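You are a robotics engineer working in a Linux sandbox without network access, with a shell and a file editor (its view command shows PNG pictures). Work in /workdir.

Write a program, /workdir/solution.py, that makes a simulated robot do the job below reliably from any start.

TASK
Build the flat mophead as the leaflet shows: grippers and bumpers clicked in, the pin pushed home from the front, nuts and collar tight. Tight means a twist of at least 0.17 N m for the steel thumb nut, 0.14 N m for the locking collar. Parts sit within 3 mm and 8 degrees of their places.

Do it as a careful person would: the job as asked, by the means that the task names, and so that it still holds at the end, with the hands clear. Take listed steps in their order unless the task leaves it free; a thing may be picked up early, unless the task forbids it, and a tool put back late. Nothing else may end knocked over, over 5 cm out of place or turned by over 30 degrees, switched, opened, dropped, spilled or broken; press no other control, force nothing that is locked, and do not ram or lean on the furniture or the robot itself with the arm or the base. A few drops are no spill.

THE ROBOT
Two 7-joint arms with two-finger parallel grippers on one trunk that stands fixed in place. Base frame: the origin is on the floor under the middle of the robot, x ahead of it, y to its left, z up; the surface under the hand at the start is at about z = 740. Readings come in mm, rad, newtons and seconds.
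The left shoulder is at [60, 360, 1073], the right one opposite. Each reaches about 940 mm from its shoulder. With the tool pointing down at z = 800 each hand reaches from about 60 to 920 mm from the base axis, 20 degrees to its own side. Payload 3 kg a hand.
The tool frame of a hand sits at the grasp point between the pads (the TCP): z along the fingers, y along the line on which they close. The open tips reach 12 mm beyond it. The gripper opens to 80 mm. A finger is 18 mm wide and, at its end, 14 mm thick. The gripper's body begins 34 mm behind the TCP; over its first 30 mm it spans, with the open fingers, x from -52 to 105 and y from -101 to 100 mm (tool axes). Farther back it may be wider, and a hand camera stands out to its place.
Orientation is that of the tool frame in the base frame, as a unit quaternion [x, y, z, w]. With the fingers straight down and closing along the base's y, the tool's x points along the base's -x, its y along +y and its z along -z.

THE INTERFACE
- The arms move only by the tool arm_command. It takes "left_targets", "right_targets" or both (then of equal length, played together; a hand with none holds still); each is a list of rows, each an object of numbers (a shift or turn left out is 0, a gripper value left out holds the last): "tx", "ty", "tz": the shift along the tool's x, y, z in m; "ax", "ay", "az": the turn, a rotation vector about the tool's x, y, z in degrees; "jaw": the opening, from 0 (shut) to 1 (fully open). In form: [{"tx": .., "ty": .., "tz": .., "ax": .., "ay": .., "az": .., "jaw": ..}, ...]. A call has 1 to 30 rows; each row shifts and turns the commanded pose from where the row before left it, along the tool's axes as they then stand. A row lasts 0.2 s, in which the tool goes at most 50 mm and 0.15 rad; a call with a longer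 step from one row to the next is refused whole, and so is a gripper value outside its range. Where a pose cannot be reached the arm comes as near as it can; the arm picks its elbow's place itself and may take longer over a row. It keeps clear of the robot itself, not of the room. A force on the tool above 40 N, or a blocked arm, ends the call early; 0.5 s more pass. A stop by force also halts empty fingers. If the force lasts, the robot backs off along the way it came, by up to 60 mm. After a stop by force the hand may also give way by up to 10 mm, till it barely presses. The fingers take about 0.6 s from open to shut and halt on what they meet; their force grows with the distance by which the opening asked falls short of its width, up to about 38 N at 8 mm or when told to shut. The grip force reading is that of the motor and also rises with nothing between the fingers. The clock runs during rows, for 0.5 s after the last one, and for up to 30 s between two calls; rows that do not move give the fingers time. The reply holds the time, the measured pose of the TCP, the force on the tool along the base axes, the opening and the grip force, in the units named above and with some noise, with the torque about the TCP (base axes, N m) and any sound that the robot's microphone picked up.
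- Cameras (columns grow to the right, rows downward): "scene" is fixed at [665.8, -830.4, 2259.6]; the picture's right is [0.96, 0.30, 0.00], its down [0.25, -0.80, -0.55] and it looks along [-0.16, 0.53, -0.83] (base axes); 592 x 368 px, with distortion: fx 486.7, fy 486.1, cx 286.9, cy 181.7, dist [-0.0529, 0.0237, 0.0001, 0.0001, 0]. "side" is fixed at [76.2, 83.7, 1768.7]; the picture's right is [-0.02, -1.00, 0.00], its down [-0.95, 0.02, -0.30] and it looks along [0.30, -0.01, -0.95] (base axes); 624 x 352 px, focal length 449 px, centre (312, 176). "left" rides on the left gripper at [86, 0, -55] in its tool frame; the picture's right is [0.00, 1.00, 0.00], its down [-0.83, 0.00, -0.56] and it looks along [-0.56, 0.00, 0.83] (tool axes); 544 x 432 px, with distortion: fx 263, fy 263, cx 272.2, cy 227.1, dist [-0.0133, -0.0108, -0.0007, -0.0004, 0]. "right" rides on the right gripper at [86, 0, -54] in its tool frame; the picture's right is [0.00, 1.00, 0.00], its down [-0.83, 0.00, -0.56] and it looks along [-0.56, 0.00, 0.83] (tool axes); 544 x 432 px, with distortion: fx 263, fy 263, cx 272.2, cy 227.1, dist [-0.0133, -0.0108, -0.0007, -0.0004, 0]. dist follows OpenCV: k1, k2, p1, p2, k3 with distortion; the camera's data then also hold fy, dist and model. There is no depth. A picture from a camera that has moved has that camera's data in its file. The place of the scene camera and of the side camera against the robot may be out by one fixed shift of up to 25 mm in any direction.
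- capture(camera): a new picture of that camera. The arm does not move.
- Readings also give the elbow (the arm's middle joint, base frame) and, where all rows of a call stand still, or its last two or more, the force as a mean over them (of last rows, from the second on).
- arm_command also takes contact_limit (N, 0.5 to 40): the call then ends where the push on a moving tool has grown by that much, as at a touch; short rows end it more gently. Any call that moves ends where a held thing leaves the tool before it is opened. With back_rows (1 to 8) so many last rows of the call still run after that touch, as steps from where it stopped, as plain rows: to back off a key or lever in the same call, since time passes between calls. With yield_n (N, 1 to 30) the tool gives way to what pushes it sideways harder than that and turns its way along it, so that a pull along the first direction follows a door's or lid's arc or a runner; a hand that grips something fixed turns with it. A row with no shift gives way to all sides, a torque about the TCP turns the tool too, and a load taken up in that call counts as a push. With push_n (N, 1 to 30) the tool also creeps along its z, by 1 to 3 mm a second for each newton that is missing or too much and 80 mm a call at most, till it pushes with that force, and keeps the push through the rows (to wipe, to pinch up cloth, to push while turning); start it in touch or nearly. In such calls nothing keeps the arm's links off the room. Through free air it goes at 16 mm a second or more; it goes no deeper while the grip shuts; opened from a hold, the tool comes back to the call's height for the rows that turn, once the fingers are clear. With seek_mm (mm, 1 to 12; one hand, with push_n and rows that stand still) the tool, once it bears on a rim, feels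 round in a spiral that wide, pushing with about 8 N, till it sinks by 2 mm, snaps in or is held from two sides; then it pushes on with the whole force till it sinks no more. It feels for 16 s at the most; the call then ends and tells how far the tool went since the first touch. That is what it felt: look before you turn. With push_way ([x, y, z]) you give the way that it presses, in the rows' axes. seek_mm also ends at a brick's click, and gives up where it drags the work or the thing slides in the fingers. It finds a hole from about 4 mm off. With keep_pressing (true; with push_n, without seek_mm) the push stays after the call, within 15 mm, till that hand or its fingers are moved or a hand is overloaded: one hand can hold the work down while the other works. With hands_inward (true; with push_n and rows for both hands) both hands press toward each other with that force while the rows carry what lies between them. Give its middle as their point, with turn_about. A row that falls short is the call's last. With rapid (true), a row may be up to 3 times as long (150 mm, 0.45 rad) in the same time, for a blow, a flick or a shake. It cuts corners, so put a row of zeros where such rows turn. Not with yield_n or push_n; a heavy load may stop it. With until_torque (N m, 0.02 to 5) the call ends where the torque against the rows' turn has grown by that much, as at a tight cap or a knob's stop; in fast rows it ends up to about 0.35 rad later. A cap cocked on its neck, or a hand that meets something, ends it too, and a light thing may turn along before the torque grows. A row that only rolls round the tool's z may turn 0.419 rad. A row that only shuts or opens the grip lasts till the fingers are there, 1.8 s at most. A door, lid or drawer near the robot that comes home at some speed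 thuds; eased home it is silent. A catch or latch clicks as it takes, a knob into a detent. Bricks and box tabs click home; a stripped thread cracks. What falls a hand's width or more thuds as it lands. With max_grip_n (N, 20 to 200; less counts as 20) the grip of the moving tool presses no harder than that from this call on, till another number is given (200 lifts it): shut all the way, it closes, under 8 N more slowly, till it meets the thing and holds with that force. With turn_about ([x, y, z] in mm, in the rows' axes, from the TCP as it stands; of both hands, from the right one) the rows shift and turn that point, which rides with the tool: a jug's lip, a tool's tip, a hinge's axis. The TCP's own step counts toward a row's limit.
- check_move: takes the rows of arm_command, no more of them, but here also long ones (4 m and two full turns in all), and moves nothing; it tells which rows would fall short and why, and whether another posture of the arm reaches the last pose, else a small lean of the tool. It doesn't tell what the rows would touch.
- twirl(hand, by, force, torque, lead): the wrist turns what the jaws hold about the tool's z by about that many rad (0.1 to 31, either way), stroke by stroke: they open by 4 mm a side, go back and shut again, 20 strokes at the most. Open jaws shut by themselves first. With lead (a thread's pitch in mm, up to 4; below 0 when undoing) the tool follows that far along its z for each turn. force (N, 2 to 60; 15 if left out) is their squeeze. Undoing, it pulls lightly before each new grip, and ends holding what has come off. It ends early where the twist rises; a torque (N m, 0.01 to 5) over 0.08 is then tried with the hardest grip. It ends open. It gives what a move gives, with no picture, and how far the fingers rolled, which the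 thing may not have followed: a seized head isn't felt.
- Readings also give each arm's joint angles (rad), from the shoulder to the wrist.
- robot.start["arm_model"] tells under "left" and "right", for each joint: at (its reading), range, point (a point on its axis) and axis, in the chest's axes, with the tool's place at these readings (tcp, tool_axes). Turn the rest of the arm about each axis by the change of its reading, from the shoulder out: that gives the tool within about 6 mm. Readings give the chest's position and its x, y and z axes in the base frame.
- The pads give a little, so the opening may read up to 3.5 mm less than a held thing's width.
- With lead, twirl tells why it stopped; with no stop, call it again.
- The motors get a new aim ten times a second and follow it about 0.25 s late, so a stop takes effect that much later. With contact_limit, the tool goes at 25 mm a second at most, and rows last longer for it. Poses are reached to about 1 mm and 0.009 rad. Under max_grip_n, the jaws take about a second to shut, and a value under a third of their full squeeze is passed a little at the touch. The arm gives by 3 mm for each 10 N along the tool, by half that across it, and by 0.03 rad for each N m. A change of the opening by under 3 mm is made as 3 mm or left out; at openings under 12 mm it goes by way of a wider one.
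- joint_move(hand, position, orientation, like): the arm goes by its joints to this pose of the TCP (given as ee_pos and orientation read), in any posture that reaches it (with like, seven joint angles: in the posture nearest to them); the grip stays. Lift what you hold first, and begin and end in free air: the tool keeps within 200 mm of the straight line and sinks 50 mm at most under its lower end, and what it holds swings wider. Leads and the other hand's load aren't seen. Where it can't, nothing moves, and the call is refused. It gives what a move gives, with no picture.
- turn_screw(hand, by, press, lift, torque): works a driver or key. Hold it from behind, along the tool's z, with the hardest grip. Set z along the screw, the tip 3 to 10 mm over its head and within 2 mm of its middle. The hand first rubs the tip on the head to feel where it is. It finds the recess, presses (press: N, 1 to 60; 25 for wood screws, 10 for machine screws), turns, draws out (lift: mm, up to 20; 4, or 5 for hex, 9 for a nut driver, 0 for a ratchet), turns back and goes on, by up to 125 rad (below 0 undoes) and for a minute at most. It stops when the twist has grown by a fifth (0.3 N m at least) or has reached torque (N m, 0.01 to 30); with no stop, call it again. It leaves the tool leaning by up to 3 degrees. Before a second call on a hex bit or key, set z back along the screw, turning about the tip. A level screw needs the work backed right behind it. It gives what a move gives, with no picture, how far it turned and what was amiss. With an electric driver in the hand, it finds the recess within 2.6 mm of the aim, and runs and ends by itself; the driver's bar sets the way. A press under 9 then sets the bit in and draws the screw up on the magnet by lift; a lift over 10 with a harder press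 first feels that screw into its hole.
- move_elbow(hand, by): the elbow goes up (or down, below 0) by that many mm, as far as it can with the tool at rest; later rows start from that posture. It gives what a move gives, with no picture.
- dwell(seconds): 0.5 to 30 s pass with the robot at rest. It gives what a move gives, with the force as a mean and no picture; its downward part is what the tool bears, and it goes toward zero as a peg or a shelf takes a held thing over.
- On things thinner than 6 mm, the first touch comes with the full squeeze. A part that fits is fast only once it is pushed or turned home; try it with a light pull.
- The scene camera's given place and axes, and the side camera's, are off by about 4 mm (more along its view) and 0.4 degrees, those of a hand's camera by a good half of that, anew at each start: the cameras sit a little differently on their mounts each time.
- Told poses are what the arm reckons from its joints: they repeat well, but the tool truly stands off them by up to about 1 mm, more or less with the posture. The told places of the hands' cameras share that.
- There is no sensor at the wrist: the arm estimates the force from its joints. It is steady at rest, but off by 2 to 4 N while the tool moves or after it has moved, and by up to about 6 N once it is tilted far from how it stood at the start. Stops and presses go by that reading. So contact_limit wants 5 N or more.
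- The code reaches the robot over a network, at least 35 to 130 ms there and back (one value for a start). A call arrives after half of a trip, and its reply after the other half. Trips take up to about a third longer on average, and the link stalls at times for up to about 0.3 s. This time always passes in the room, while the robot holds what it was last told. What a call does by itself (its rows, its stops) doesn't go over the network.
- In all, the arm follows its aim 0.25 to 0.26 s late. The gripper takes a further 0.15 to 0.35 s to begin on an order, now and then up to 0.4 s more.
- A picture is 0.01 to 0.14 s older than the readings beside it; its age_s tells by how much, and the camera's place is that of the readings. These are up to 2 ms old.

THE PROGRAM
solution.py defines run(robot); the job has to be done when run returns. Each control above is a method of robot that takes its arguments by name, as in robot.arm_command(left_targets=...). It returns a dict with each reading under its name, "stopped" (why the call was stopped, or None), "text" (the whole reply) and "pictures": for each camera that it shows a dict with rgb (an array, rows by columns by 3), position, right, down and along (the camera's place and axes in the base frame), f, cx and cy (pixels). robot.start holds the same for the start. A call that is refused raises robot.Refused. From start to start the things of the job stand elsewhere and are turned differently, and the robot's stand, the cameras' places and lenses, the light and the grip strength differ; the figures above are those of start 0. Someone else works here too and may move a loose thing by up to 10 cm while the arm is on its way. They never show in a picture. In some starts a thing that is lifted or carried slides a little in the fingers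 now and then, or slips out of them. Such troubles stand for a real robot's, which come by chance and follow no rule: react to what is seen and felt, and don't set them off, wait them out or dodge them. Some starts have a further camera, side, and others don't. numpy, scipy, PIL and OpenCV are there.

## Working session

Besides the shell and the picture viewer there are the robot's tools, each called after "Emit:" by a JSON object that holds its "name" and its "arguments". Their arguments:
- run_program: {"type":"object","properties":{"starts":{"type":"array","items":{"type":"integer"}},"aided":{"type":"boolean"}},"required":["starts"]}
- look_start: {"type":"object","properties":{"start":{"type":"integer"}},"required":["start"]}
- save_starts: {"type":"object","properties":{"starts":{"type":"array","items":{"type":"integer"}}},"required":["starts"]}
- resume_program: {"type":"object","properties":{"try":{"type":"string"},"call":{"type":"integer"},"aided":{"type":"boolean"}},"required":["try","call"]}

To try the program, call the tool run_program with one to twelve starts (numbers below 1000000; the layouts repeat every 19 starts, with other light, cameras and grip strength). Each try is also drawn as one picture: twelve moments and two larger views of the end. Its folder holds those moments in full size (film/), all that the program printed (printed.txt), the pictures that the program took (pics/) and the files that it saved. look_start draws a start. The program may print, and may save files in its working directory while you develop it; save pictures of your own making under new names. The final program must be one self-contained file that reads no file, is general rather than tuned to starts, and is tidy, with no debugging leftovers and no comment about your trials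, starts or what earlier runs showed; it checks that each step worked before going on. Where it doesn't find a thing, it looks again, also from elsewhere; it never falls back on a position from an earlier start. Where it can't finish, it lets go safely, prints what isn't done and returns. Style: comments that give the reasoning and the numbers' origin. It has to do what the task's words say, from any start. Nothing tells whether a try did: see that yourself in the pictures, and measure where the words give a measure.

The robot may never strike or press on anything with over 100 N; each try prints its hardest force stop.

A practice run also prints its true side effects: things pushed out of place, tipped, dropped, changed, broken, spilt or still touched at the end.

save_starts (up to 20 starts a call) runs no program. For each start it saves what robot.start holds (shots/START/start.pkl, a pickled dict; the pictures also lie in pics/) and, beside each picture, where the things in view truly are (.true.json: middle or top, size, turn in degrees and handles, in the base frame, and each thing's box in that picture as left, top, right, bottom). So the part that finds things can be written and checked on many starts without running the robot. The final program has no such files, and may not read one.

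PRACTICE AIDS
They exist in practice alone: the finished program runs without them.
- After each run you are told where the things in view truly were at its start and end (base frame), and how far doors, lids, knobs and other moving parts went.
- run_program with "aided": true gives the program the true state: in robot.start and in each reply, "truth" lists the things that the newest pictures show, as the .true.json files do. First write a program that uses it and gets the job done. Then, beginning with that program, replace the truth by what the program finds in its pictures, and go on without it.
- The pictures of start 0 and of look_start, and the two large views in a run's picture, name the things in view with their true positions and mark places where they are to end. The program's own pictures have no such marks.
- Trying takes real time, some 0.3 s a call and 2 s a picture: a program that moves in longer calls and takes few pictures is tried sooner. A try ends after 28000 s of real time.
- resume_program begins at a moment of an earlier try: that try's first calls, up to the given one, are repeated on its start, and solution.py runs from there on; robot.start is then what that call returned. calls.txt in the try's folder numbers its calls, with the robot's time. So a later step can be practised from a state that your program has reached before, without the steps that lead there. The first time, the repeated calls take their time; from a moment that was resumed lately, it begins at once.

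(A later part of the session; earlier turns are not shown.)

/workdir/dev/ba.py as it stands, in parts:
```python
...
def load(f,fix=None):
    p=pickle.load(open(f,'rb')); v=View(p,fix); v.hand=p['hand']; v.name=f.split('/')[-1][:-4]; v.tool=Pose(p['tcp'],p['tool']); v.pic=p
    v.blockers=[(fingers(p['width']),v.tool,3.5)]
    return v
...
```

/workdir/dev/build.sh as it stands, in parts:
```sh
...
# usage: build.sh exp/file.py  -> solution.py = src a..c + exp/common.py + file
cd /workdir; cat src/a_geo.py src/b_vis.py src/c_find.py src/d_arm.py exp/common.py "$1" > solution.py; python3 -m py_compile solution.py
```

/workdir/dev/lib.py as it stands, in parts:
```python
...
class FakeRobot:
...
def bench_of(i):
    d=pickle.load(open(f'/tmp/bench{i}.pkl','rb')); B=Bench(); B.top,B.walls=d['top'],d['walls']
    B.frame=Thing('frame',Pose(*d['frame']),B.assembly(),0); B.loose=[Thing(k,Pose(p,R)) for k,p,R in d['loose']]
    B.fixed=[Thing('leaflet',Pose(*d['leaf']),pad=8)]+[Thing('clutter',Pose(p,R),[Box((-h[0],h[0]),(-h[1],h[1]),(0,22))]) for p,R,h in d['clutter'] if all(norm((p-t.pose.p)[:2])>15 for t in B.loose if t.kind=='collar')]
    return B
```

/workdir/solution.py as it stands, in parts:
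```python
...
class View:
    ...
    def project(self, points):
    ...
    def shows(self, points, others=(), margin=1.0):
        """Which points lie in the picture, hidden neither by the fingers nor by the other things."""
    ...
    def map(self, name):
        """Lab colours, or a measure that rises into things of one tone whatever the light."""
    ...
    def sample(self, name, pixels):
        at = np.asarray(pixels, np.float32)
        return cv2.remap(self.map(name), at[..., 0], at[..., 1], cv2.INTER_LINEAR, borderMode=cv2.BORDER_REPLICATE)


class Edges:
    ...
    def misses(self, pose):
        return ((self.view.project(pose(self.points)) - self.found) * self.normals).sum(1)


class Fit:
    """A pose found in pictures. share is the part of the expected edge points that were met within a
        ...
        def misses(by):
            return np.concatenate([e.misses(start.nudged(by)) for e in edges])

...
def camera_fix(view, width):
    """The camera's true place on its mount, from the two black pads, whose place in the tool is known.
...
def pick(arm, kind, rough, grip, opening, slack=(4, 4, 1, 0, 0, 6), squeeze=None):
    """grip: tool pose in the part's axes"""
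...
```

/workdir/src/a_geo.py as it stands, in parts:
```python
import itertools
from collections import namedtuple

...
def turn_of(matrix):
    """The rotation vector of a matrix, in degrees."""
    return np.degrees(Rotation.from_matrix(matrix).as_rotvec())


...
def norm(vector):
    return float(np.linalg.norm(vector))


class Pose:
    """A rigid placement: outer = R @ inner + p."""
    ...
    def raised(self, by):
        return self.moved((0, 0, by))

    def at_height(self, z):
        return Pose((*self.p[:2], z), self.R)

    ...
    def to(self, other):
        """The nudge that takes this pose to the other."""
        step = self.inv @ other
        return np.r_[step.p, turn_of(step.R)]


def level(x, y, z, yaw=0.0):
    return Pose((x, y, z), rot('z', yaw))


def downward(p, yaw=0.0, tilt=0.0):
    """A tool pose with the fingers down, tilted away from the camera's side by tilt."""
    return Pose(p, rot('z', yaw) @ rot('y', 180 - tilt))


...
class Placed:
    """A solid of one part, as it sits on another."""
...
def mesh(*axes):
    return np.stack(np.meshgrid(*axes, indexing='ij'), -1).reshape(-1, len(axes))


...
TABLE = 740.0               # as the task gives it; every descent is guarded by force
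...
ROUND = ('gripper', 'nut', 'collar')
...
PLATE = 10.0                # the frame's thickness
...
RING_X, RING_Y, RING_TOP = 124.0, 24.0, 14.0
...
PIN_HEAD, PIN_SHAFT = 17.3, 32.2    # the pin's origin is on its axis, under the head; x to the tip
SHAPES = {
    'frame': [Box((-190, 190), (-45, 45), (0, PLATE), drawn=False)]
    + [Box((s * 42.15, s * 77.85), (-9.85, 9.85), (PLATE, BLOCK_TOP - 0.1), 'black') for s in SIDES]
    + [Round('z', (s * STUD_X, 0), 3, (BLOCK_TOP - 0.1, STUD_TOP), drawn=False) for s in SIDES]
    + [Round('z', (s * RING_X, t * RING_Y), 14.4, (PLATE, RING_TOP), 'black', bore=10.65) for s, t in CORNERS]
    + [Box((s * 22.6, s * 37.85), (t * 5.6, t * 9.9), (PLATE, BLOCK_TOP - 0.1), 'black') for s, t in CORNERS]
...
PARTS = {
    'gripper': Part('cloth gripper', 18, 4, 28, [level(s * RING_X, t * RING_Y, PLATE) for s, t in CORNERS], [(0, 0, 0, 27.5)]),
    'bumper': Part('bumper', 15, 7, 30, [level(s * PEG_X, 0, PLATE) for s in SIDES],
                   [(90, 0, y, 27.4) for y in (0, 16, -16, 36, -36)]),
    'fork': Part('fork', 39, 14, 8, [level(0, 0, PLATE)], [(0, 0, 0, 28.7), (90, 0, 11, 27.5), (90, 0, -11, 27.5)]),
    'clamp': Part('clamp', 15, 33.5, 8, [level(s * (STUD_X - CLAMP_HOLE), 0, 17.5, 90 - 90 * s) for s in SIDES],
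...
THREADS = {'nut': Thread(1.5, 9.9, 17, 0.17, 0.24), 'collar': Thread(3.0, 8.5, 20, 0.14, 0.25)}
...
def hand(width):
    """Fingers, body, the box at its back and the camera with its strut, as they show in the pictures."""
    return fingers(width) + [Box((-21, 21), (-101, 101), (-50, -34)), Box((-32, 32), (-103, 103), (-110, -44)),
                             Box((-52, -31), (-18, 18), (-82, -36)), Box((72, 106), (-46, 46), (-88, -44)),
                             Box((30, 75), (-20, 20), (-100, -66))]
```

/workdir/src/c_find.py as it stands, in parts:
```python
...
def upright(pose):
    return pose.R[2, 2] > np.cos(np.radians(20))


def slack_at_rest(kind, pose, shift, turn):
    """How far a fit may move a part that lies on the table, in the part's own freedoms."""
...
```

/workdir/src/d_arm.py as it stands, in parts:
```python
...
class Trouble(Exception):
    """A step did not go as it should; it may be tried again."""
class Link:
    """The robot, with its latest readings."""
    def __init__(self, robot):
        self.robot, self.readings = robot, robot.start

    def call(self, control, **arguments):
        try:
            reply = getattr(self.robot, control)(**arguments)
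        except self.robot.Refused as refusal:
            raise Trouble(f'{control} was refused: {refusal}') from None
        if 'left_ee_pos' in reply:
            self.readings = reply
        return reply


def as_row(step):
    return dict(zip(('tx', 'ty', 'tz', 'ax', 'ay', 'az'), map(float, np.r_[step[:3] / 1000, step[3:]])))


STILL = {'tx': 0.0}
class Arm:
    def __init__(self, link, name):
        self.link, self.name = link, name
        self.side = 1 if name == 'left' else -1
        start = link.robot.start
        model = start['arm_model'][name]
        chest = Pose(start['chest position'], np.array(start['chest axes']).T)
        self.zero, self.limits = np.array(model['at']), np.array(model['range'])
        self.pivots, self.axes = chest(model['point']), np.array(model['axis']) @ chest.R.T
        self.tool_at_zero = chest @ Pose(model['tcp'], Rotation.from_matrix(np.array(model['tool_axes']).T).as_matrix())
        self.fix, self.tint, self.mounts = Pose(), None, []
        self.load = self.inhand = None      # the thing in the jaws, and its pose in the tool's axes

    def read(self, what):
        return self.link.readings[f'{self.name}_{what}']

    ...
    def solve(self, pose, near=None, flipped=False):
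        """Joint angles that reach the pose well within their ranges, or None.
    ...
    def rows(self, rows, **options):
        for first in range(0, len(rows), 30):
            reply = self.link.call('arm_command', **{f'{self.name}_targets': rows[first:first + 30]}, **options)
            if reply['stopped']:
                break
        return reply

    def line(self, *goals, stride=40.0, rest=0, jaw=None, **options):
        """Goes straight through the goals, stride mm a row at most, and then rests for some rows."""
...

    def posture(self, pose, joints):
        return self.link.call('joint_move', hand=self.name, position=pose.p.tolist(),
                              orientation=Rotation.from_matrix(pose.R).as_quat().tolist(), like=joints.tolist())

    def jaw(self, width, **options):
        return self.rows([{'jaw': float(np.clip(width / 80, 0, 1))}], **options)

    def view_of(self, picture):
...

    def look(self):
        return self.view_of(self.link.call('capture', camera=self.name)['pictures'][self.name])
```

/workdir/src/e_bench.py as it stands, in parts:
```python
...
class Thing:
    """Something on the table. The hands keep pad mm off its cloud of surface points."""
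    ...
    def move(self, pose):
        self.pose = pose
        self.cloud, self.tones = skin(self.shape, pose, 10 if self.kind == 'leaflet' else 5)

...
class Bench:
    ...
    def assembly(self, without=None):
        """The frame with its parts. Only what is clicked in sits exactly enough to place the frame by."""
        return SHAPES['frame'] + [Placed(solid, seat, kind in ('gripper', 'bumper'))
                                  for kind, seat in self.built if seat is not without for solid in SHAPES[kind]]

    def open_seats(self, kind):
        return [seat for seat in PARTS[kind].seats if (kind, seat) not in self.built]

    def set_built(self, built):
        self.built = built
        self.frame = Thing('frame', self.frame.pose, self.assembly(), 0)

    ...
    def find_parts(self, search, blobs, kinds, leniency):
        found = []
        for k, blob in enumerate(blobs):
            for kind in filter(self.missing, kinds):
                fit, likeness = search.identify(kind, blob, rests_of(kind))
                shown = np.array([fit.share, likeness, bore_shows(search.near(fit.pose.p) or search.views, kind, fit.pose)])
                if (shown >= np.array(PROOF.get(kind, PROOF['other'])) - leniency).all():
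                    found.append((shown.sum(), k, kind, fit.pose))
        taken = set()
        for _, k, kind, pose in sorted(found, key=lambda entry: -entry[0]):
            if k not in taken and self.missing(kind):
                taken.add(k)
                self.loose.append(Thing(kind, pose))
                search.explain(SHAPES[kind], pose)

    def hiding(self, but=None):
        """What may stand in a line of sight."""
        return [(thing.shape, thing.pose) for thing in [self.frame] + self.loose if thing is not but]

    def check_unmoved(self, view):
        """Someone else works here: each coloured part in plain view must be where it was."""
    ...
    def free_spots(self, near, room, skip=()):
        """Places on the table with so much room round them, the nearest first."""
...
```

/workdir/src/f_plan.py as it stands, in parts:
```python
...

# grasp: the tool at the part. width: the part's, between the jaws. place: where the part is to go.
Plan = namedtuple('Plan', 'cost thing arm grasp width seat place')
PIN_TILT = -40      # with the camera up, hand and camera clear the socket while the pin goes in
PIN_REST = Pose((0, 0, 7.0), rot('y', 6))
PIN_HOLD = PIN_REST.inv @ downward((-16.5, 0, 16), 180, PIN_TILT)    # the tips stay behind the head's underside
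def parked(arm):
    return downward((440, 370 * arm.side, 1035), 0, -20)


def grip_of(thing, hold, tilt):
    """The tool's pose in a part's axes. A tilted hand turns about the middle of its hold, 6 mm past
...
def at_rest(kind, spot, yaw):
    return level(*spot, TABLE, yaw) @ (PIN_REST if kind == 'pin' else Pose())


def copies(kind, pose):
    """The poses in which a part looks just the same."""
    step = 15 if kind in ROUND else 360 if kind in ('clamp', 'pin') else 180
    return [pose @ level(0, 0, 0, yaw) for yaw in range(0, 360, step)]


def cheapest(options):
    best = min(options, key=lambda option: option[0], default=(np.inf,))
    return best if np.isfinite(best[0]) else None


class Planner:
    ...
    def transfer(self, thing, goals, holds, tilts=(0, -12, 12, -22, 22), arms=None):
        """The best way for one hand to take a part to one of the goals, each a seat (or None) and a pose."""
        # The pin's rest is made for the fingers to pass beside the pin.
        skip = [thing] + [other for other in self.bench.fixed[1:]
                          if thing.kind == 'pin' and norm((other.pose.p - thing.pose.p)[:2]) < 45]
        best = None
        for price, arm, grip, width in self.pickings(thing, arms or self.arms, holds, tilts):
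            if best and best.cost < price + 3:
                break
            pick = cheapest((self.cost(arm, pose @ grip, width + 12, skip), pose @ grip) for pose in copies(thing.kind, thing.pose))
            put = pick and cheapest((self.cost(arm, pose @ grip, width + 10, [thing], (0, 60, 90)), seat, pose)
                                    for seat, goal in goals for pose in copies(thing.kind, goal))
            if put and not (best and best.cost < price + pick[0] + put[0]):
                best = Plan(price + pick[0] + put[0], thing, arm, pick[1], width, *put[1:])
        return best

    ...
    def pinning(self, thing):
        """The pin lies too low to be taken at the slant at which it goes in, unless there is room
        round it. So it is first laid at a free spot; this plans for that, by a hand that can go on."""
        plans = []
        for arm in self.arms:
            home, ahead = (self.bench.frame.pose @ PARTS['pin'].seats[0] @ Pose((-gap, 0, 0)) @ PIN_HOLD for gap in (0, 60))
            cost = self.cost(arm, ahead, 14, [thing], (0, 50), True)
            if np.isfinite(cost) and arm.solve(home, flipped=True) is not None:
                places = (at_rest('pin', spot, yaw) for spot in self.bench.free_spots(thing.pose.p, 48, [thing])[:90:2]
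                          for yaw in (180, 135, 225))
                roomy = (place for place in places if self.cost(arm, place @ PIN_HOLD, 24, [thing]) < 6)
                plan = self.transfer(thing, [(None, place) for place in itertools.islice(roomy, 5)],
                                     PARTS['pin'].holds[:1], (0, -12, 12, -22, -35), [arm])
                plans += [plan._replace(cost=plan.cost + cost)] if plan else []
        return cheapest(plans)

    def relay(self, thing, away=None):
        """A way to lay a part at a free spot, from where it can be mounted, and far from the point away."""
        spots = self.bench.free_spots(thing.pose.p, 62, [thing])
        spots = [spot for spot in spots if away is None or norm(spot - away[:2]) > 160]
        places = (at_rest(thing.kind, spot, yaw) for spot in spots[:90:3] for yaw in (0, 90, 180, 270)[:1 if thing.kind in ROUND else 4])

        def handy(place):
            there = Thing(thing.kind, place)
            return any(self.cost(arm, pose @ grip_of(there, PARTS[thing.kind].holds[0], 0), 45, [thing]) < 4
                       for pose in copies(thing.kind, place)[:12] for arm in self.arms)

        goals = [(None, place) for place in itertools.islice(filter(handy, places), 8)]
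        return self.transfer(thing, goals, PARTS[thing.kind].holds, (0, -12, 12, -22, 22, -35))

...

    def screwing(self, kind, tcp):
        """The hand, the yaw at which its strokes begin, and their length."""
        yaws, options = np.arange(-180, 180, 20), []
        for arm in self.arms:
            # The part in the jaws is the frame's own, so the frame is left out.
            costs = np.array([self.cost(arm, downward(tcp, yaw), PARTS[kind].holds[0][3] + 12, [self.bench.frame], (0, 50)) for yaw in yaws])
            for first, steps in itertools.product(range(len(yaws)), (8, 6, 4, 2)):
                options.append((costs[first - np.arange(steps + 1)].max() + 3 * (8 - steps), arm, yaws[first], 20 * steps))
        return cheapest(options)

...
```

```bash
cd /workdir; python3 - <<'EOF'
s=open('src/f_plan.py').read()
s=s.replace('''# grasp: the tool at the part. width: the part's, between the jaws. place: where the part is to go.
Plan = namedtuple('Plan', 'cost thing arm grasp width seat place')
''','''# start: the part's pose, as the grip counts it. grip: the tool in the part's axes. width: the part's,
# between the jaws. seat: on the frame, or None if the part is only laid elsewhere. place: where it goes.
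Plan = namedtuple('Plan', 'cost thing arm start grip width seat place')
''')
s=s.replace("pick = cheapest((self.cost(arm, pose @ grip, width + 12, skip), pose @ grip) for pose","pick = cheapest((self.cost(arm, pose @ grip, width + 12, skip), pose) for pose")
s=s.replace("thing, arm, pick[1], width, *put[1:])","thing, arm, pick[1], grip, width, *put[1:])")
s=s.replace("plans += [plan._replace(cost=plan.cost + cost)] if plan else []","plans += [plan._replace(cost=plan.cost + cost, seat=PARTS['pin'].seats[0])] if plan else []")
a=s.index("    def relay("); b=s.index("    def screwing")
s=s[:a]+'''    def handy_places(self, thing, near, away=None):
        """Free places where a part is easy to take again, the nearest first, and far from the point away."""
        kind = thing.kind
        yaws = (180,) if kind == 'pin' else (0,) if kind in ROUND else (0, 90, 180, 270)
        spots = [spot for spot in self.bench.free_spots(near, 62, [thing]) if away is None or norm(spot - away[:2]) > 160]
        for spot, yaw in itertools.product(spots[:150:3], yaws):
            place = at_rest(kind, spot, yaw)
            grip = grip_of(Thing(kind, place), PARTS[kind].holds[0], 0)
            if any(self.cost(arm, pose @ grip, 45, [thing]) < 4 for pose in copies(kind, place)[::3] for arm in self.arms):
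                yield place

    def relay(self, thing, away=None):
        goals = [(None, place) for place in itertools.islice(self.handy_places(thing, thing.pose.p, away), 8)]
        return self.transfer(thing, goals, PARTS[thing.kind].holds, (0, -12, 12, -22, 22, -35))

    def righting(self, thing):
        """A way to stand up a part that lies on its side. The hand comes at a slant, from the part's
        top end, and ends at the opposite slant."""
        axis = thing.pose.R[:, 2]
        middle, heading = thing.pose((0, 0, 58)), np.degrees(np.arctan2(axis[1], axis[0]))
        width, plans = PARTS[thing.kind].holds[0][3], []
        places = list(itertools.islice(self.handy_places(thing, thing.pose.p, self.bench.frame.pose.p), 5))
        for arm, tilt in itertools.product(self.arms, (-25, -35, -42, -48)):
            grasp = downward(middle, heading, tilt) @ Pose((0, 0, -2))
            grip, cost = thing.pose.inv @ grasp, self.cost(arm, grasp, width + 12, [thing]) - tilt / 4
            turned = (place @ level(0, 0, 0, yaw) for place in places for yaw in range(0, 360, 30))
            put = np.isfinite(cost) and cheapest((self.cost(arm, place @ grip, width + 10, [thing]), place) for place in turned)
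            plans += [Plan(cost + put[0], thing, arm, thing.pose, grip, width, None, put[1])] if put else []
        return cheapest(plans)

    def next_move(self, kind, moved):
        """The handiest part of a kind and its seat, or else a move that brings that nearer.
        What was moved before is not moved again."""
        things = [thing for thing in self.bench.loose if thing.kind == kind and not thing.tipped]
        if not things:
            # Another part that lies on its side may hide the one that is wanted.
            tipped = sorted((thing for thing in self.bench.loose if thing.tipped), key=lambda thing: thing.kind != kind)
            return next(filter(None, map(self.righting, tipped)), None)
        plan = cheapest(filter(None, map(self.mounting, things)))
        if plan and plan.cost < 45:
            return plan
        thing = plan.thing if plan else things[0]
        relay = None if thing in moved else self.relay(thing)
        if plan or relay:
            return relay if not plan or relay and relay.cost + 25 < plan.cost else plan
        others = [other for other in self.bench.loose if other is not thing and other not in moved and not other.tipped]
        others = [other for other in others if norm(other.pose.p - thing.pose.p) < (130 if other.kind == 'socket' else 90)]
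        return next(filter(None, (self.relay(other, thing.pose.p) for other in others)), None)

    def freeing_pin(self):
        """A move for the pin, if it lies where the built-up frame will bar the hand from it."""
        pins = [thing for thing in self.bench.loose if thing.kind == 'pin']
        later = copy.copy(self.bench)
        later.loose = pins
        later.set_built([(kind, seat) for kind in list(PARTS)[:-2] for seat in PARTS[kind].seats])
        return None if not pins or Planner(later, self.arms).pinning(pins[0]) else self.relay(pins[0])

    def putting_down(self, arm):
        """The nearest free place for what a hand holds."""
        kind, spots = arm.load.kind, self.bench.free_spots(arm.pose.p, 50)
        for spot in spots[::3]:
            places = (at_rest(kind, spot, yaw) for yaw in range(0, 360, 30))
            best = cheapest((self.cost(arm, place @ arm.inhand.inv, arm.width + 10), place) for place in places)
            if best:
                return best[1]
        raise Trouble(f'there is no free place for the {PARTS[kind].name}')

'''+s[b:]
open('src/f_plan.py','w').write(s)
s=open('src/a_geo.py').read()
s=s.replace("import itertools\n","import copy\nimport itertools\n",1)
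open('src/a_geo.py','w').write(s)

s=open('src/d_arm.py').read()
s=s.replace('''        self.robot, self.readings = robot, robot.start
''','''        self.robot, self.readings = robot, robot.start
        self.snaps = 0      # how often a part was heard to click in
''')
s=s.replace('''            self.readings = reply
        return reply
''','''            self.readings = reply
        self.snaps += any('snap' in line or 'click' in line for line in reply['text'].split('\\n') if 'heard' in line)
        return reply
''')
a=s.index("    def posture("); b=s.index("    def jaw(")
s=s[:a]+'''    def arrived(self, reply, goal):
        if reply['stopped'] or norm(self.pose.p - goal.p) > 8:
            raise Trouble(f"the {self.name} hand was held up: {reply['stopped'] or 'out of reach'}")

    def go(self, *goals, **options):
        """A move through free air."""
        if max(np.abs(self.pose.to(goal)).max() for goal in goals) > 0.4:
            self.arrived(self.line(*goals, **options), goals[-1])

    def feel(self, goal, limit=5, stride=1.5):
        """Goes slowly till it touches something, and tells if it did."""
        return bool(self.line(goal, stride=stride, contact_limit=limit)['stopped'])

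    def push(self, force, way=(0, 0, -1), rows=(STILL,) * 8, **options):
        """Presses along a direction of the base frame."""
        return self.rows(list(rows), push_n=force, push_way=(self.pose.R.T @ way).tolist(), **options)

    def posture(self, pose, joints):
        self.arrived(self.link.call('joint_move', hand=self.name, position=pose.p.tolist(),
                                    orientation=Rotation.from_matrix(pose.R).as_quat().tolist(), like=joints.tolist()), pose)

'''+s[b:]
s=s.replace('''    def jaw(self, width, **options):
        return self.rows([{'jaw': float(np.clip(width / 80, 0, 1))}], **options)''','''    def jaw(self, width, **options):
        if options or abs(width - self.width) > 1:
            self.rows([{'jaw': float(np.clip(width / 80, 0, 1))}], **options)''')
open('src/d_arm.py','w').write(s)
EOF
cat > src/g_job.py <<'EOF'


# ---------------------------------------------------------------------------------------------
# The job
# ---------------------------------------------------------------------------------------------

# The fork and the socket sit with play, so what goes onto them is aimed at them, not at the frame.
BASES = {'socket': ('fork', (3, 3, 1, 1, 0.3, 1)), 'pin': ('fork', (2, 2, 1, 0.3, 0.3, 1)), 'collar': ('socket', (3, 3, 1, 1, 1, 1))}
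CLICKED = {'gripper': 14.2, 'bumper': 14.9}     # the parts that click in, and their heights
SOFT, HARD = 20, 200                            # limits on the grip, in N
TIPS = 12.4                                     # how far the shut tips reach beyond the TCP


class Job:
    def __init__(self, robot):
        self.link = Link(robot)
        self.arms = [Arm(self.link, name) for name in ('left', 'right')]
        self.bench = Bench()
        self.planner = Planner(self.bench, self.arms)
        self.tight = []
        self.surveys = 0

    # Getting about and looking round

    def other(self, arm):
        return self.arms[arm is self.arms[0]]

    def travel(self, arm, goal, flipped=False):
        route = self.planner.route(arm, goal, flipped)
        if route is None:
            self.park(arm)
            route = self.planner.route(arm, goal, flipped)
        if route is None:
            raise Trouble(f'there is no clear way for the {arm.name} hand')
        start, end, joints = route
        arm.go(start)
        arm.posture(end, joints)
        arm.go(goal)

    def park(self, arm):
        goal = parked(arm)
        if norm(arm.pose.to(goal)) > 5:
            route = self.planner.route(arm, goal)
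            # With no way known to be clear, the one that begins high is the safest.
            arm.line(route[0] if route else arm.pose.at_height(max(arm.pose.p[2], TABLE + 220)))
            arm.posture(goal, arm.solve(goal))

    def survey(self, leniency=0.0):
        """Each hand looks down from four places over its half of the table; every other time, from others."""
        shift = np.array([-30, -45]) * (self.surveys % 2)
        self.surveys += 1
        views = []
        for arm in self.arms:
            self.park(arm)
        for arm in self.arms:
            arm.jaw(80)
            own = []
            for x, y in np.array([(440, 370), (440, 125), (670, 125), (670, 370)]) + shift:
                pose = Pose((x, y * arm.side, parked(arm).p[2]), parked(arm).R)
                if norm(arm.pose.to(pose)) > 5:
                    arm.posture(pose, arm.solve(pose))
                own.append(arm.look())
            arm.posture(parked(arm), arm.solve(parked(arm)))
            if arm.tint is None:
                arm.calibrate(own)
            views += own
        self.bench.survey(views, leniency)

    def refit(self, thing, views):
        """Places a loose part more exactly. From afar, the socket's turn and the clamp's ends are in doubt."""
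        kind, yaws = thing.kind, {'socket': range(0, 180, 30), 'clamp': (0, 180)}.get(thing.kind, (0,))
        fits = [fit_shape(views, thing.shape, thing.pose @ level(0, 0, 0, yaw), slack_at_rest(kind, thing.pose, 4, 8),
                          self.bench.hiding(thing), (8, 5, 3, 2)) for yaw in yaws]
        best = max(fits, key=lambda fit: fit.share + 0.03 * (fit is fits[0]))
        if best.share < 0.42:
            raise Trouble(f'the {PARTS[kind].name} is not where it was')
        thing.move(best.pose if kind == 'pin' or thing.tipped else best.pose.at_height(thing.pose.p[2]))

    def refit_frame(self, view, others):
        frame = self.bench.frame
        fit = fit_shape([view], frame.shape, frame.pose, (3, 3, 1.5, 0.3, 0.3, 1), others, (8, 5, 3, 2))
        if fit.share < 0.42:
            raise Trouble('the frame is not where it was')
        frame.move(level(*fit.pose.p[:2], TABLE, fit.pose.yaw))

    def refit_part(self, view, kind, seat, slack, others=()):
        """The fit of a part that sits on the frame."""
        frame = self.bench.frame.pose
        return fit_shape([view], SHAPES[kind], frame @ seat, slack, [(self.bench.assembly(seat), frame), *others])

    # Taking and leaving

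    def take(self, planning):
        """Plans, looks from high up, plans anew if the part lies otherwise, looks from near by, and takes it."""
        for _ in range(3):
            plan = planning()
            if plan is None:
                raise Trouble('the part was not found, or no hand can get at it')
            arm, thing = plan.arm, plan.thing
            thing.move(plan.start)
            self.park(self.other(arm))
            self.travel(arm, (plan.start @ plan.grip).raised(115))
            arm.jaw(plan.width + 12)
            high = arm.look()
            self.bench.check_unmoved(high)
            self.refit(thing, [high])
            change = plan.start.to(thing.pose)
            if norm(change[:2]) < 7 and norm(change[3:]) < 10:
                break
        else:
            raise Trouble(f'the {PARTS[thing.kind].name} looks different each time')
        arm.go((thing.pose @ plan.grip).raised(45), rest=1)
        self.refit(thing, [arm.look()])
        grasp = thing.pose @ plan.grip
        arm.go(grasp.raised(30), stride=8)
        if arm.feel(grasp, 8, 4):
            if arm.pose.p[2] > grasp.p[2] + 4:
                raise Trouble(f'something is in the way at the {PARTS[thing.kind].name}')
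            arm.go(arm.pose.raised(1))
        self.grip(arm, thing, plan.width)
        arm.go(arm.pose.raised(50))
        return plan

    def grip(self, arm, thing, width):
        """Shuts the jaws, and measures the part's pose in them while the table still fixes its height."""
        arm.jaw(0, max_grip_n=HARD)
        if abs(arm.width - width) > 2.5:
            raise Trouble(f'the jaws shut on {arm.width} mm, not on the {PARTS[thing.kind].name}')
        view = arm.look()
        fit = fit_shape([view], thing.shape, thing.pose, slack_at_rest(thing.kind, thing.pose, 2, 3), self.bench.hiding(thing))
        self.bench.loose.remove(thing)
        arm.load, arm.inhand, arm.held_width = thing, view.tool.inv @ fit.pose, arm.width
        arm.sighted = self.sight_load(arm, view, arm.inhand)

    def sight_load(self, arm, view, inhand):
        """The held part's pose in the tool as one picture gives it. It can slide along the pads and
        swivel between them."""
        shape = [Placed(solid, inhand, True) for solid in arm.load.shape]
        fit = fit_shape([view], shape, view.tool, (3, 0.5, 3, 0.5, 5, 0.5), (), (8, 5, 3, 2))
        return Fit(view.tool.inv @ fit.pose @ inhand, fit.share)

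    def follow_load(self, arm, view):
        """Checks that the part is still held. One picture misjudges depth, but alike each time, so
        only a change from the first sight counts as a slide."""
        name = PARTS[arm.load.kind].name
        if abs(arm.width - arm.held_width) > 3:
            raise Trouble(f'the {name} has slipped from the fingers')
        now = self.sight_load(arm, view, arm.sighted.pose)
        if now.share < 0.5 * arm.sighted.share:
            raise Trouble(f'the {name} has shifted far in the fingers')
        slide = now.pose @ arm.sighted.pose.inv
        if norm(slide((0, 0, 6)) - (0, 0, 6)) > 1.2 or norm(turn_of(slide.R)) > 2.5:
            arm.inhand, arm.sighted = slide @ arm.inhand, now
        return [(arm.load.shape, view.tool @ arm.inhand)]

    def let_go(self, arm, gap=10):
        thing, pose = arm.load, arm.pose @ arm.inhand
        arm.load = None
        arm.jaw(arm.width + gap)
        return thing, pose

    def lay(self, arm, place, gap=10):
        """Sets the load on the table and opens the jaws."""
        self.travel(arm, (place @ arm.inhand.inv).raised(60))
        view = arm.look()
        self.follow_load(arm, view)
        self.bench.check_unmoved(view)
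        goal = place @ arm.inhand.inv
        arm.go(goal.raised(25))
        arm.feel(goal.raised(5), 8, 4) or arm.feel(goal.raised(-4))
        if arm.pose.p[2] > goal.p[2] + 7:
            raise Trouble('the free spot is taken')
        thing, pose = self.let_go(arm, gap)
        thing.move(at_rest(thing.kind, pose.p[:2], place.yaw))
        self.bench.loose.append(thing)
        return thing

    def move_aside(self, plan):
        tipped = plan.thing.tipped
        self.lay(plan.arm, plan.place)
        plan.arm.go(plan.arm.pose.raised(60))
        if tipped:
            self.survey()

    # Putting together

    def aim(self, arm, seat, turn=Pose()):
        """Looks, and tells where the tool must be for its load to sit in the seat."""
        view, kind = arm.look(), arm.load.kind
        held = self.follow_load(arm, view)
        self.refit_frame(view, held)
        place = self.bench.frame.pose @ seat
        if kind in BASES:
            base, slack = BASES[kind]
            fit = self.refit_part(view, base, PARTS[base].seats[0], slack, held)
            if fit.share < 0.4:
                raise Trouble(f'the {PARTS[base].name} is not in its place')
            seen = fit.pose @ PARTS[base].seats[0].inv @ seat
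            place = level(*seen.p[:2], seen.p[2] if kind == 'pin' else place.p[2], seen.yaw)
        return place @ turn @ arm.inhand.inv

    def mount(self, plan):
        """Lowers the held part into its seat, pushes it home and lets go."""
        arm, kind, seat, snaps = plan.arm, plan.thing.kind, plan.seat, self.link.snaps
        part, start = PARTS[kind], seat.raised(THREADS[kind].length if kind in THREADS else 0)
        turn = level(0, 0, 0, plan.place.yaw - (self.bench.frame.pose @ seat).yaw)
        goal = self.bench.frame.pose @ start @ turn @ arm.inhand.inv
        self.travel(arm, goal.raised(part.entry + 45))
        goal = self.aim(arm, start, turn)
        for _ in range(3):
            arm.go(goal.raised(part.entry + 10), rest=1)
            goal = self.aim(arm, start, turn)
            if self.lower(arm, goal, part) or self.link.snaps > snaps:
                break
            arm.feel(arm.pose.at_height(goal.p[2] + part.entry + 10), 10, 4)
        else:
            raise Trouble(f'the {part.name} does not go in')
        self.let_go(arm)
        self.bench.set_built(self.bench.built + [(kind, seat)])
        arm.go(arm.pose.raised(50), rest=1)
        self.inspect(arm, kind, seat, start @ turn)
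        if kind in CLICKED and self.link.snaps == snaps:
            self.press(arm, kind, seat)

    def lower(self, arm, goal, part):
        """Goes down till the part bears, and tells if it got home. On a rim it feels round for the way in."""
        def gap():
            return arm.pose.p[2] - goal.p[2]

        arm.go(goal.raised(part.entry + 3), stride=3)
        arm.feel(goal.raised(-4))
        if gap() > 2.5:
            arm.push(part.push, seek_mm=4)
        elif part.push > 20:
            arm.push(part.push)
        return gap() < 2.5

    def inspect(self, arm, kind, seat, expected):
        """Checks by sight that a part has stayed where it was left."""
        view = arm.look()
        self.refit_frame(view, [])
        frame = self.bench.frame.pose
        fit = fit_shape([view], SHAPES[kind], frame @ expected, (2, 2, 2, 1, 1, 2 * (kind not in ROUND)), [(self.bench.assembly(seat), frame)])
        if fit.share < 0.3 or norm((frame @ expected).to(fit.pose)[:3]) > 5:
            self.bench.set_built([entry for entry in self.bench.built if entry[1] is not seat])
            raise Trouble(f'the {PARTS[kind].name} does not sit in its place')

    def press(self, arm, kind, seat):
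        """Clicks a part in with the shut tips."""
        top = downward((self.bench.frame.pose @ seat)((0, 0, CLICKED[kind] + TIPS)), arm.pose.yaw)
        arm.jaw(0)
        arm.go(top.raised(35), top.raised(7))
        arm.feel(top.raised(-4))
        arm.push(30)
        arm.go(top.raised(50))

    def screw(self, kind, seat):
        """Screws a nut or the collar down in strokes, and tightens it."""
        thread, width = THREADS[kind], PARTS[kind].holds[0][3]
        tcp = (self.bench.frame.pose @ seat).raised(thread.height).p
        plan = self.planner.screwing(kind, tcp)
        if plan is None:
            raise Trouble(f'no hand has room to turn the {PARTS[kind].name}')
        _, arm, yaw, stroke = plan
        self.park(self.other(arm))
        self.travel(arm, downward(tcp, yaw).raised(50))
        arm.jaw(width + 10)
        view = arm.look()
        self.bench.check_unmoved(view)
        self.refit_frame(view, [])
        fits = [fit_shape([view], SHAPES[kind], (self.bench.frame.pose @ seat).raised(up), (2, 2, 1, 0, 0, 0),
                          [(self.bench.assembly(seat), self.bench.frame.pose)]) for up in np.linspace(0, thread.length, 4)]
        fit = max(fits, key=lambda fit: fit.share)
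        ready = downward((*fit.pose.p[:2], tcp[2]), yaw)
        arm.go(ready.raised(25))
        if arm.feel(ready, 8, 4) and arm.pose.p[2] > tcp[2] + 3:
            raise Trouble(f'the fingers do not pass round the {PARTS[kind].name}')

        def twist(angle, step, torque, grip):
            """One stroke, clockwise from above and down the thread, and back with open jaws."""
            count = int(np.ceil(angle / step))
            arm.jaw(0, max_grip_n=grip)
            if abs(arm.width - width) > 3:
                raise Trouble(f'the {PARTS[kind].name} is not between the fingers')
            stopped = arm.rows([as_row(np.array([0, 0, thread.pitch / 360, 0, 0, 1]) * angle / count)] * count, until_torque=torque)['stopped']
            turned = (yaw - arm.pose.yaw + 10) % 360 - 10
            back = [as_row(np.array([0, 0, -thread.pitch / 360, 0, 0, -1]) * turned / count)] * count
            arm.rows([{'jaw': (width + 8) / 80}] + back)
            if norm(arm.pose.to(ready)) > 2.5:
                arm.go(ready)
            if stopped and 'torque' not in stopped:
                raise Trouble(f'turning was held up: {stopped}')
            return bool(stopped), turned

        # The soft grip slips before a fast stroke can overstrain the thread; the last twist is slow.
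        left = 1.6 * 360 * thread.length / thread.pitch
        while left > 0:
            bears, turned = twist(stroke, 22, 0.1, SOFT)
            left -= max(turned, 30)
            if bears and twist(40, 2, thread.torque, HARD)[0]:
                break
        else:
            raise Trouble(f'the {PARTS[kind].name} does not get tight')
        arm.go(ready.raised(50), rest=1)
        self.inspect(arm, kind, seat, seat)
        self.tight.append(seat)

    def insert_pin(self, plan):
        arm, seat = plan.arm, plan.seat
        # The jaws open by 2 mm a side only, so that the pin can't roll off while the hand tilts.
        pin = self.lay(arm, plan.place, 4)
        arm.go(arm.pose.raised(2), (pin.pose @ PIN_HOLD).raised(3), rest=1)
        self.refit(pin, [arm.look()])
        grasp = at_rest('pin', pin.pose.p[:2], plan.place.yaw) @ PIN_HOLD
        arm.go(grasp.raised(3))
        if arm.feel(grasp.raised(-4), 5, 1):
            arm.go(arm.pose.raised(1.2), rest=1)
        self.grip(arm, pin, plan.width)
        arm.go(arm.pose.raised(60))

        def short(gap):
            return Pose((-gap, 0, 0))

        self.travel(arm, self.bench.frame.pose @ seat @ short(60) @ arm.inhand.inv, flipped=True)
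        goal = self.aim(arm, seat)
        self.hold_frame(self.other(arm))
        way = (self.bench.frame.pose @ seat).R[:, 0]

        def gap():
            return (goal.p - arm.pose.p) @ way

        try:
            for _ in range(3):
                for ahead in (50, 41):
                    arm.go(goal.moved(-ahead * way), rest=1)
                    goal = self.aim(arm, seat)
                arm.go(goal.moved(-36 * way), rest=1)
                arm.feel(goal.moved(2 * way), 6)
                if gap() > 28:
                    arm.push(12, way, seek_mm=3)
                if 1.5 < gap() < 28:
                    arm.push(PARTS['pin'].push, way)
                    # The arm is sprung by 0.2 mm for each newton, and would jump when the jaws open.
                    arm.rows([as_row(np.r_[arm.pose.R.T @ way * -0.15 * PARTS['pin'].push, 0, 0, 0])])
                if gap() < 8:
                    break
                arm.line(arm.pose.moved((gap() - 50) * way), stride=3)
            else:
                raise Trouble('the pin does not go in')
            self.let_go(arm)
            self.bench.set_built(self.bench.built + [('pin', seat)])
            arm.go(arm.pose.moved(-30 * way), rest=1)
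            self.push_pin_home(arm)
        finally:
            helper = self.other(arm)
            helper.line(helper.pose.raised(70))
            self.park(helper)

    def hold_frame(self, arm):
        """Presses the loose frame to the table, on a rear gripper, turned to keep clear of the other hand."""
        frame = self.bench.frame.pose
        top = downward(frame((-arm.side * RING_X, RING_Y, PLATE + CLICKED['gripper'] + TIPS)), frame.yaw + 90 - arm.side * 140)
        arm.jaw(0)
        self.travel(arm, top.raised(70))
        arm.go(top.raised(6))
        arm.feel(top.raised(-4))
        arm.push(30, keep_pressing=True)

    def push_pin_home(self, arm):
        """With the hand in front of the pin: measures how far it stands out, and pushes it in with the shut tips."""
        seat = PARTS['pin'].seats[0]
        for _ in range(4):
            view = arm.look()
            self.refit_frame(view, [])
            fork = self.refit_part(view, 'fork', PARTS['fork'].seats[0], BASES['pin'][1]).pose
            home = fork @ PARTS['fork'].seats[0].inv @ seat
            others = [(self.bench.assembly(seat), self.bench.frame.pose)]
            fit = max((fit_shape([view], SHAPES['pin'], home @ Pose((-out, 0, 0)), (3, 0.3, 0.3, 0, 0.3, 0.3), others)
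                       for out in (0, 4, 8, 12)), key=lambda fit: fit.share)
            out = -home.to(fit.pose)[0]
            if fit.share > 0.4 and out < 1.3:
                return
            # At this slant the tips' front edge lies 15 mm ahead of the TCP and 3.7 mm under it.
            touch = level(*home.p, home.yaw) @ downward((-PIN_HEAD - 15, 0, 3.7), 180, PIN_TILT)
            way, back = home.R[:, 0], arm.pose
            arm.jaw(0)
            arm.go(touch.moved(-(out + 6) * way), rest=1)
            arm.feel(touch.moved(1.5 * way), 6 + out, 1)
            arm.go(back, rest=1)
            arm.jaw(30)
        raise Trouble('the pin is not home')

    def check_pin(self):
        """Twisting the collar works the pin out a little."""
        before = self.bench.frame.pose @ PARTS['pin'].seats[0] @ Pose((-35, 0, 0)) @ PIN_HOLD
        best = cheapest((self.planner.cost(arm, before, 30, [self.bench.frame], (0, 50), True), arm) for arm in self.arms)
        if best is None:
            raise Trouble('no hand gets in front of the pin')
        arm = best[1]
        self.park(self.other(arm))
        arm.jaw(30)
        self.travel(arm, before.moved(before.R[:, 2] * (-30, -30, 0)), flipped=True)
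        arm.go(before, rest=1)
        self.push_pin_home(arm)

    # The steps, and what is done when one goes wrong

    def free_pin(self):
        if self.planner.freeing_pin():
            self.move_aside(self.take(self.planner.freeing_pin))

    def fit_part(self, kind, count):
        """Sees to it that so many parts of a kind are on the frame."""
        moved = []
        while len(PARTS[kind].seats) - len(self.bench.open_seats(kind)) < count:
            plan = self.take(lambda: self.planner.next_move(kind, moved))
            if plan.seat is None:
                self.move_aside(plan)
                moved.append(plan.thing)
                if len(moved) > 4:
                    raise Trouble(f'no hand can get at the {PARTS[kind].name}')
            elif kind == 'pin':
                self.insert_pin(plan)
            else:
                self.mount(plan)
        for _, seat in [entry for entry in self.bench.built if entry[0] == kind and kind in THREADS]:
            if seat not in self.tight:
                self.screw(kind, seat)

    def stand_clear(self):
        """Lays down what is held, and takes the hands away."""
        for arm in sorted(self.arms, key=lambda arm: arm.pose.p[2]):
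            if arm.load and arm.width > 8:
                arm.feel(arm.pose.at_height(max(arm.pose.p[2], TABLE + 110)), 15, 5)
                arm.held_width, arm.sighted = arm.width, Fit(arm.sighted.pose)
                self.lay(arm, self.planner.putting_down(arm))
            arm.load = None
            if arm.pose.p[2] < TABLE + 160:
                arm.jaw(arm.width + 6)
                arm.line(arm.pose.raised(50))
            self.park(arm)

    def attempt(self, step, tries=6):
        """Does a step; after a trouble it clears the hands, looks round again and begins the step anew."""
        for failures in range(tries):
            try:
                if failures or self.bench.frame is None:
                    self.stand_clear()
                    self.survey(0.04 * max(failures - 1, 0))
                step()
                return True
            except Trouble as trouble:
                print(f'Trouble: {trouble}.')
        return False

    def steps(self):
        yield 'making room for the pin', self.free_pin
        for kind, part in PARTS.items():
            for count in range(1, len(part.seats) + 1):
                yield f'{part.name} {count} of {len(part.seats)}', functools.partial(self.fit_part, kind, count)
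        yield 'the last check of the pin', self.check_pin


def run(robot):
    job = Job(robot)
    undone = list(job.steps())
    while undone and job.attempt(undone[0][1]):
        undone.pop(0)
    try:
        job.stand_clear()
    except Trouble as trouble:
        print(f'The hands are not clear: {trouble}.')
    print(f"Not done: {', '.join(name for name, _ in undone)}." if undone else 'The mophead is built.')
EOF
python3 - <<'EOF'
s=open('/workdir/src/a_geo.py').read()
s=s.replace("import copy\n","import copy\nimport functools\n",1)
open('/workdir/src/a_geo.py','w').write(s)
s=open('/workdir/src/d_arm.py').read()
s=s.replace("        self.load = self.inhand = None      # the thing in the jaws, and its pose in the tool's axes\n",
"""        # The thing in the jaws, its pose in the tool's axes, its width and how it was first seen there.
        self.load = self.inhand = self.held_width = self.sighted = None
""")
s=s.replace('''    def look(self):''','''    def calibrate(self, views):
        """Learns the camera's place on its mount and its colour cast from views over the table."""
        fixes = sorted((camera_fix(view, self.width) for view in views), key=lambda fix: -fix[1])[:3]
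        self.fix = Pose(np.median([fix.p for fix, _ in fixes], axis=0), fixes[0][0].R)
        top = mesh(np.arange(460, 700, 8), np.arange(-380, 400, 8), [TABLE])
        self.tint = np.median(np.vstack([view.sample('log', view.project(top[view.shows(top)])[None])[0] for view in views]), 0)
        for view in views:
            view.camera, view.tint = view.told @ self.fix, self.tint

    def look(self):''')
open('/workdir/src/d_arm.py','w').write(s)
s=open('/workdir/src/e_bench.py').read()
s=s.replace("                self.loose.append(Thing(kind, pose))\n","                self.loose.append(Thing(kind, pose.at_height(TABLE) if kind != 'pin' and upright(pose) else pose))\n")
open('/workdir/src/e_bench.py','w').write(s)
EOF
cat > dev/debug.py <<'EOF'


# ======================= development hooks =======================
import pickle, sys, time, traceback, builtins
np.set_printoptions(precision=2, suppress=True, linewidth=200)
_log = open('log.txt', 'w'); _n = [0, 0]; _job = [None]; _pics = [0]
def log(*a):
    t = _job[0].link.readings.get('time_s', 0) if _job[0] else 0
    _log.write(f'[{_n[0]} t{t:.0f}] ' + ' '.join(map(str, a)) + '\n'); _log.flush()
def print(*a):
    log('PRINT', *a); builtins.print(f'[{_n[0]}]', *a)
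def _extra(rep):
    skip = ('left_', 'right_', 'chest', 'time_s', 'left joints', 'right joints', 'stops so far')
    return ' | '.join(l for l in rep['text'].split('\n') if not l.startswith(skip))
def _callers():
    return '<'.join(f.name for f in traceback.extract_stack()[::-1] if f.name in dir(Job) and not f.name.startswith('_') and f.name not in ('attempt', 'fit_part'))
_call = Link.call
def _logged(self, control, **kw):
    _n[0] += 1
    rep = _call(self, control, **kw)
    if control != 'capture':
        name = kw.get('hand') or ('left' if 'left_targets' in kw else 'right')
        arm = _job[0].arms[name == 'right']
        opts = {k: v for k, v in kw.items() if k in ('contact_limit', 'push_n', 'seek_mm', 'until_torque', 'max_grip_n')}
        ex = _extra(rep)
        log(' ', _callers(), name[0].upper(), 'J' if control == 'joint_move' else len(kw.get(name + '_targets', [])), opts or '', arm.pose, f"F{arm.force} Mz{arm.read('moment')[2]} w{arm.width} g{arm.read('gripper_force')}", ex[:230] if rep['stopped'] or 'heard' in ex or 'seek_mm' in kw else '')
    elif rep.get('truth'):
        t = rep['truth']; t = t.get('things', []) if isinstance(t, dict) else t
        pickle.dump(t, open(f'truth{_n[0]:04d}.pkl', 'wb'))
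    return rep
Link.call = _logged
_look = Arm.look
def _kept(self):
    view = _look(self); view.n = _n[0]
    rgb = cv2.imencode('.png', view.rgb)[1] if KEEP_RGB else None
    _pics[0] += 1
    pickle.dump((rgb, view.camera.p, view.camera.R, view.focal, view.centre, view.dist, view.tool.p, view.tool.R, self.width, self.tint, self.name, _pics[0], _callers()), open(f'v{_n[0]:04d}.pkl', 'wb'))
    return view
Arm.look = _kept
_fit_shape = fit_shape
_fits = []
def fit_shape(views, shape, pose, slack, others=(), reaches=(6, 4, 2.5, 2)):
    fit = _fit_shape(views, shape, pose, slack, others, reaches)
    who = _callers()
    if not who.startswith('survey'):
        kind = next((k for k, s in SHAPES.items() if s is shape), 'frame' if len(shape) > 15 else 'held')
        log('    FIT', who, kind, fit.pose, f'share {fit.share:.2f} n {fit.count} d', pose.to(fit.pose))
        _fits.append((views[0].n, kind, who, fit.pose.p, fit.pose.R, fit.share, [(e.view.project(fit.pose(e.points)), e.weight * (np.abs(e.misses(fit.pose)) < 1)) for e in fit.edges if e.view is views[0]]))
    return fit
_survey = Bench.survey
def _surveyed(self, views, leniency=0.0):
    _survey(self, views, leniency)
    log('SURVEY frame', self.frame.pose, 'leaf', self.fixed[0].pose, self.top, self.walls, [(t.kind, t.pose) for t in self.loose], 'clutter', [t.pose.p[:2].round() for t in self.fixed[1:]])
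    log('  fix', [(a.fix.p, a.tint) for a in _job[0].arms])
Bench.survey = _surveyed
_next = Planner.next_move
def _planned(self, kind, moved):
    p = _next(self, kind, moved)
    log('PLAN', kind, p and (p.thing.kind, round(p.cost, 1), p.arm.name, 'grasp', p.start @ p.grip, 'w', p.width, 'seat', p.seat, 'tool', p.place @ p.grip))
    return p
Planner.next_move = _planned
_follow = Job.follow_load
def _followed(self, arm, view):
    before = arm.inhand
    out = _follow(self, arm, view)
    if arm.inhand is not before: print('slide', arm.load.kind, (arm.inhand @ before.inv).p, turn_of((arm.inhand @ before.inv).R))
    return out
Job.follow_load = _followed
_attempt = Job.attempt
def _attempted(self, step, tries=6):
    log('STEP', getattr(step, 'args', step))
    return _attempt(self, step, TRIES)
Job.attempt = _attempted
_init = Job.__init__
def _inited(self, robot):
    _job[0] = self; _init(self, robot)
    self.bench.built = [(k, PARTS[k].seats[i]) for k, i in BUILT]
    self.tight = [s for k, s in self.bench.built if k in TIGHT]
    if robot.start['time_s'] > 1 and RESUME_LIFT:
        for arm in self.arms:
            if arm.pose.p[2] < 900: arm.line(arm.pose.at_height(940))
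Job.__init__ = _inited
_run = run
def run(robot):
    t0 = time.process_time()
    try:
        _run(robot)
    except Exception:
        print(traceback.format_exc()[-900:])
    pickle.dump(_fits, open('fits.pkl', 'wb'))
    print('cpu', round(time.process_time() - t0), 'pics', _pics[0])
KEEP_RGB, TRIES, BUILT, TIGHT, RESUME_LIFT = True, 3, [], [], True
EOF
cat > dev/mk.sh <<'EOF'
#!/bin/bash
# development build: sources + hooks (+ extra python lines given as arguments)
cd /workdir; cat src/[a-g]_*.py dev/debug.py > solution.py; for l in "$@"; do echo "$l" >> solution.py; done; python3 -m py_compile solution.py
EOF
cat > dev/final.sh <<'EOF'
#!/bin/bash
cd /workdir; cat src/[a-g]_*.py > solution.py; python3 -m py_compile solution.py
EOF
chmod +x dev/*.sh; dev/mk.sh
cat > dev/w2.py <<'EOF'
exec(open('/workdir/dev/lib.py').read())
import time
def tilt_of(P): return round(np.degrees(np.arcsin(-P.R[2,0])))
def tell(p):
    off=norm(p.grip((0,0,6))[:2])
    return f'{p.thing.kind[:2]}{p.arm.name[0].upper()}{p.cost:.0f}'+(f'/t{tilt_of(p.start@p.grip)}' if tilt_of(p.start@p.grip) else '')+(f'/o{off:.0f}' if off>9 else '')+('/w' if p.width>50 else '')
for i in eval(sys.argv[1]):
    B=bench_of(i); link=Link(FakeRobot(i)); arms=[Arm(link,n) for n in('left','right')]; P=Planner(B,arms); t0=time.time(); out=[]
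    r=P.freeing_pin()
    if r: out.append('FREE:'+tell(r)+f'->{r.place.p[0]:.0f},{r.place.p[1]:.0f}'); r.thing.move(r.place)
    for kind,part in PARTS.items():
        for _ in part.seats:
            moved=[]
            for _ in range(4):
                p=P.next_move(kind,moved)
                if not p or p.seat is not None: break
                out.append('RELAY:'+tell(p)+f'->{p.place.p[0]:.0f},{p.place.p[1]:.0f}'); p.thing.move(p.place); moved.append(p.thing)
            if not p: out.append(f'{kind}:NONE'); B.loose.remove([t for t in B.loose if t.kind==kind][0]); B.set_built(B.built+[(kind,B.open_seats(kind)[0])]); continue
            out.append(tell(p))
            B.loose.remove(p.thing); B.set_built(B.built+[(kind,p.seat)])
    print(i,round(time.time()-t0),' '.join(out),flush=True)
EOF
export OMP_NUM_THREADS=1 OPENBLAS_NUM_THREADS=1; python3 dev/w2.py "[7,9,10]" > /tmp/a.txt 2>&1 & python3 dev/w2.py "[13,14,17]" > /tmp/b.txt 2>&1; wait; cat /tmp/a.txt /tmp/b.txt | sed 's/np.float64//g'
```

```text
7 13 grL5 grL5 grL7 grL7 buL25 RELAY:buR28/o36->812,-235 buR8 foL0 clL2 clR25/o14 nuR5 nuR7 soR2 piR2 coR1
9 10 grL5 grL6 grL10 grL13 buL8 buR8 foL11/o11 clL3 RELAY:clL6/w->415,162 clL3 nuR5 nuR8 soR1 piL1 coL3
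10 9 FREE:piR1->462,-408 grL5 grL5 grL7 grL7 buR8 buL8 foL11/o11 clR1 clL9/o14 nuR5 nuR7 soL0 piR1 coL2
13 10 FREE:piR25/t-12->712,-182 grL5 grL5 grL8 grL8 buL8 buR18/o16 foL0 clR1 clL1 nuR5 nuR11 soR0 piR1 coR1
14 16 grL5 grL5 grL7 grL7 buR16/o16 buL18/o16 foL1 clR1 RELAY:clL5/w->762,292 clL3 nuR5 nuR41/t12 socket:NONE piL2 coR15/t12
17 11 grL5 grL5 grL8 grL8 buR8 buL11 foL11/o11 clL3 RELAY:clL22/t12/w->760,90 clL2 nuR5 nuR7 soR0 piR1 coR1
```

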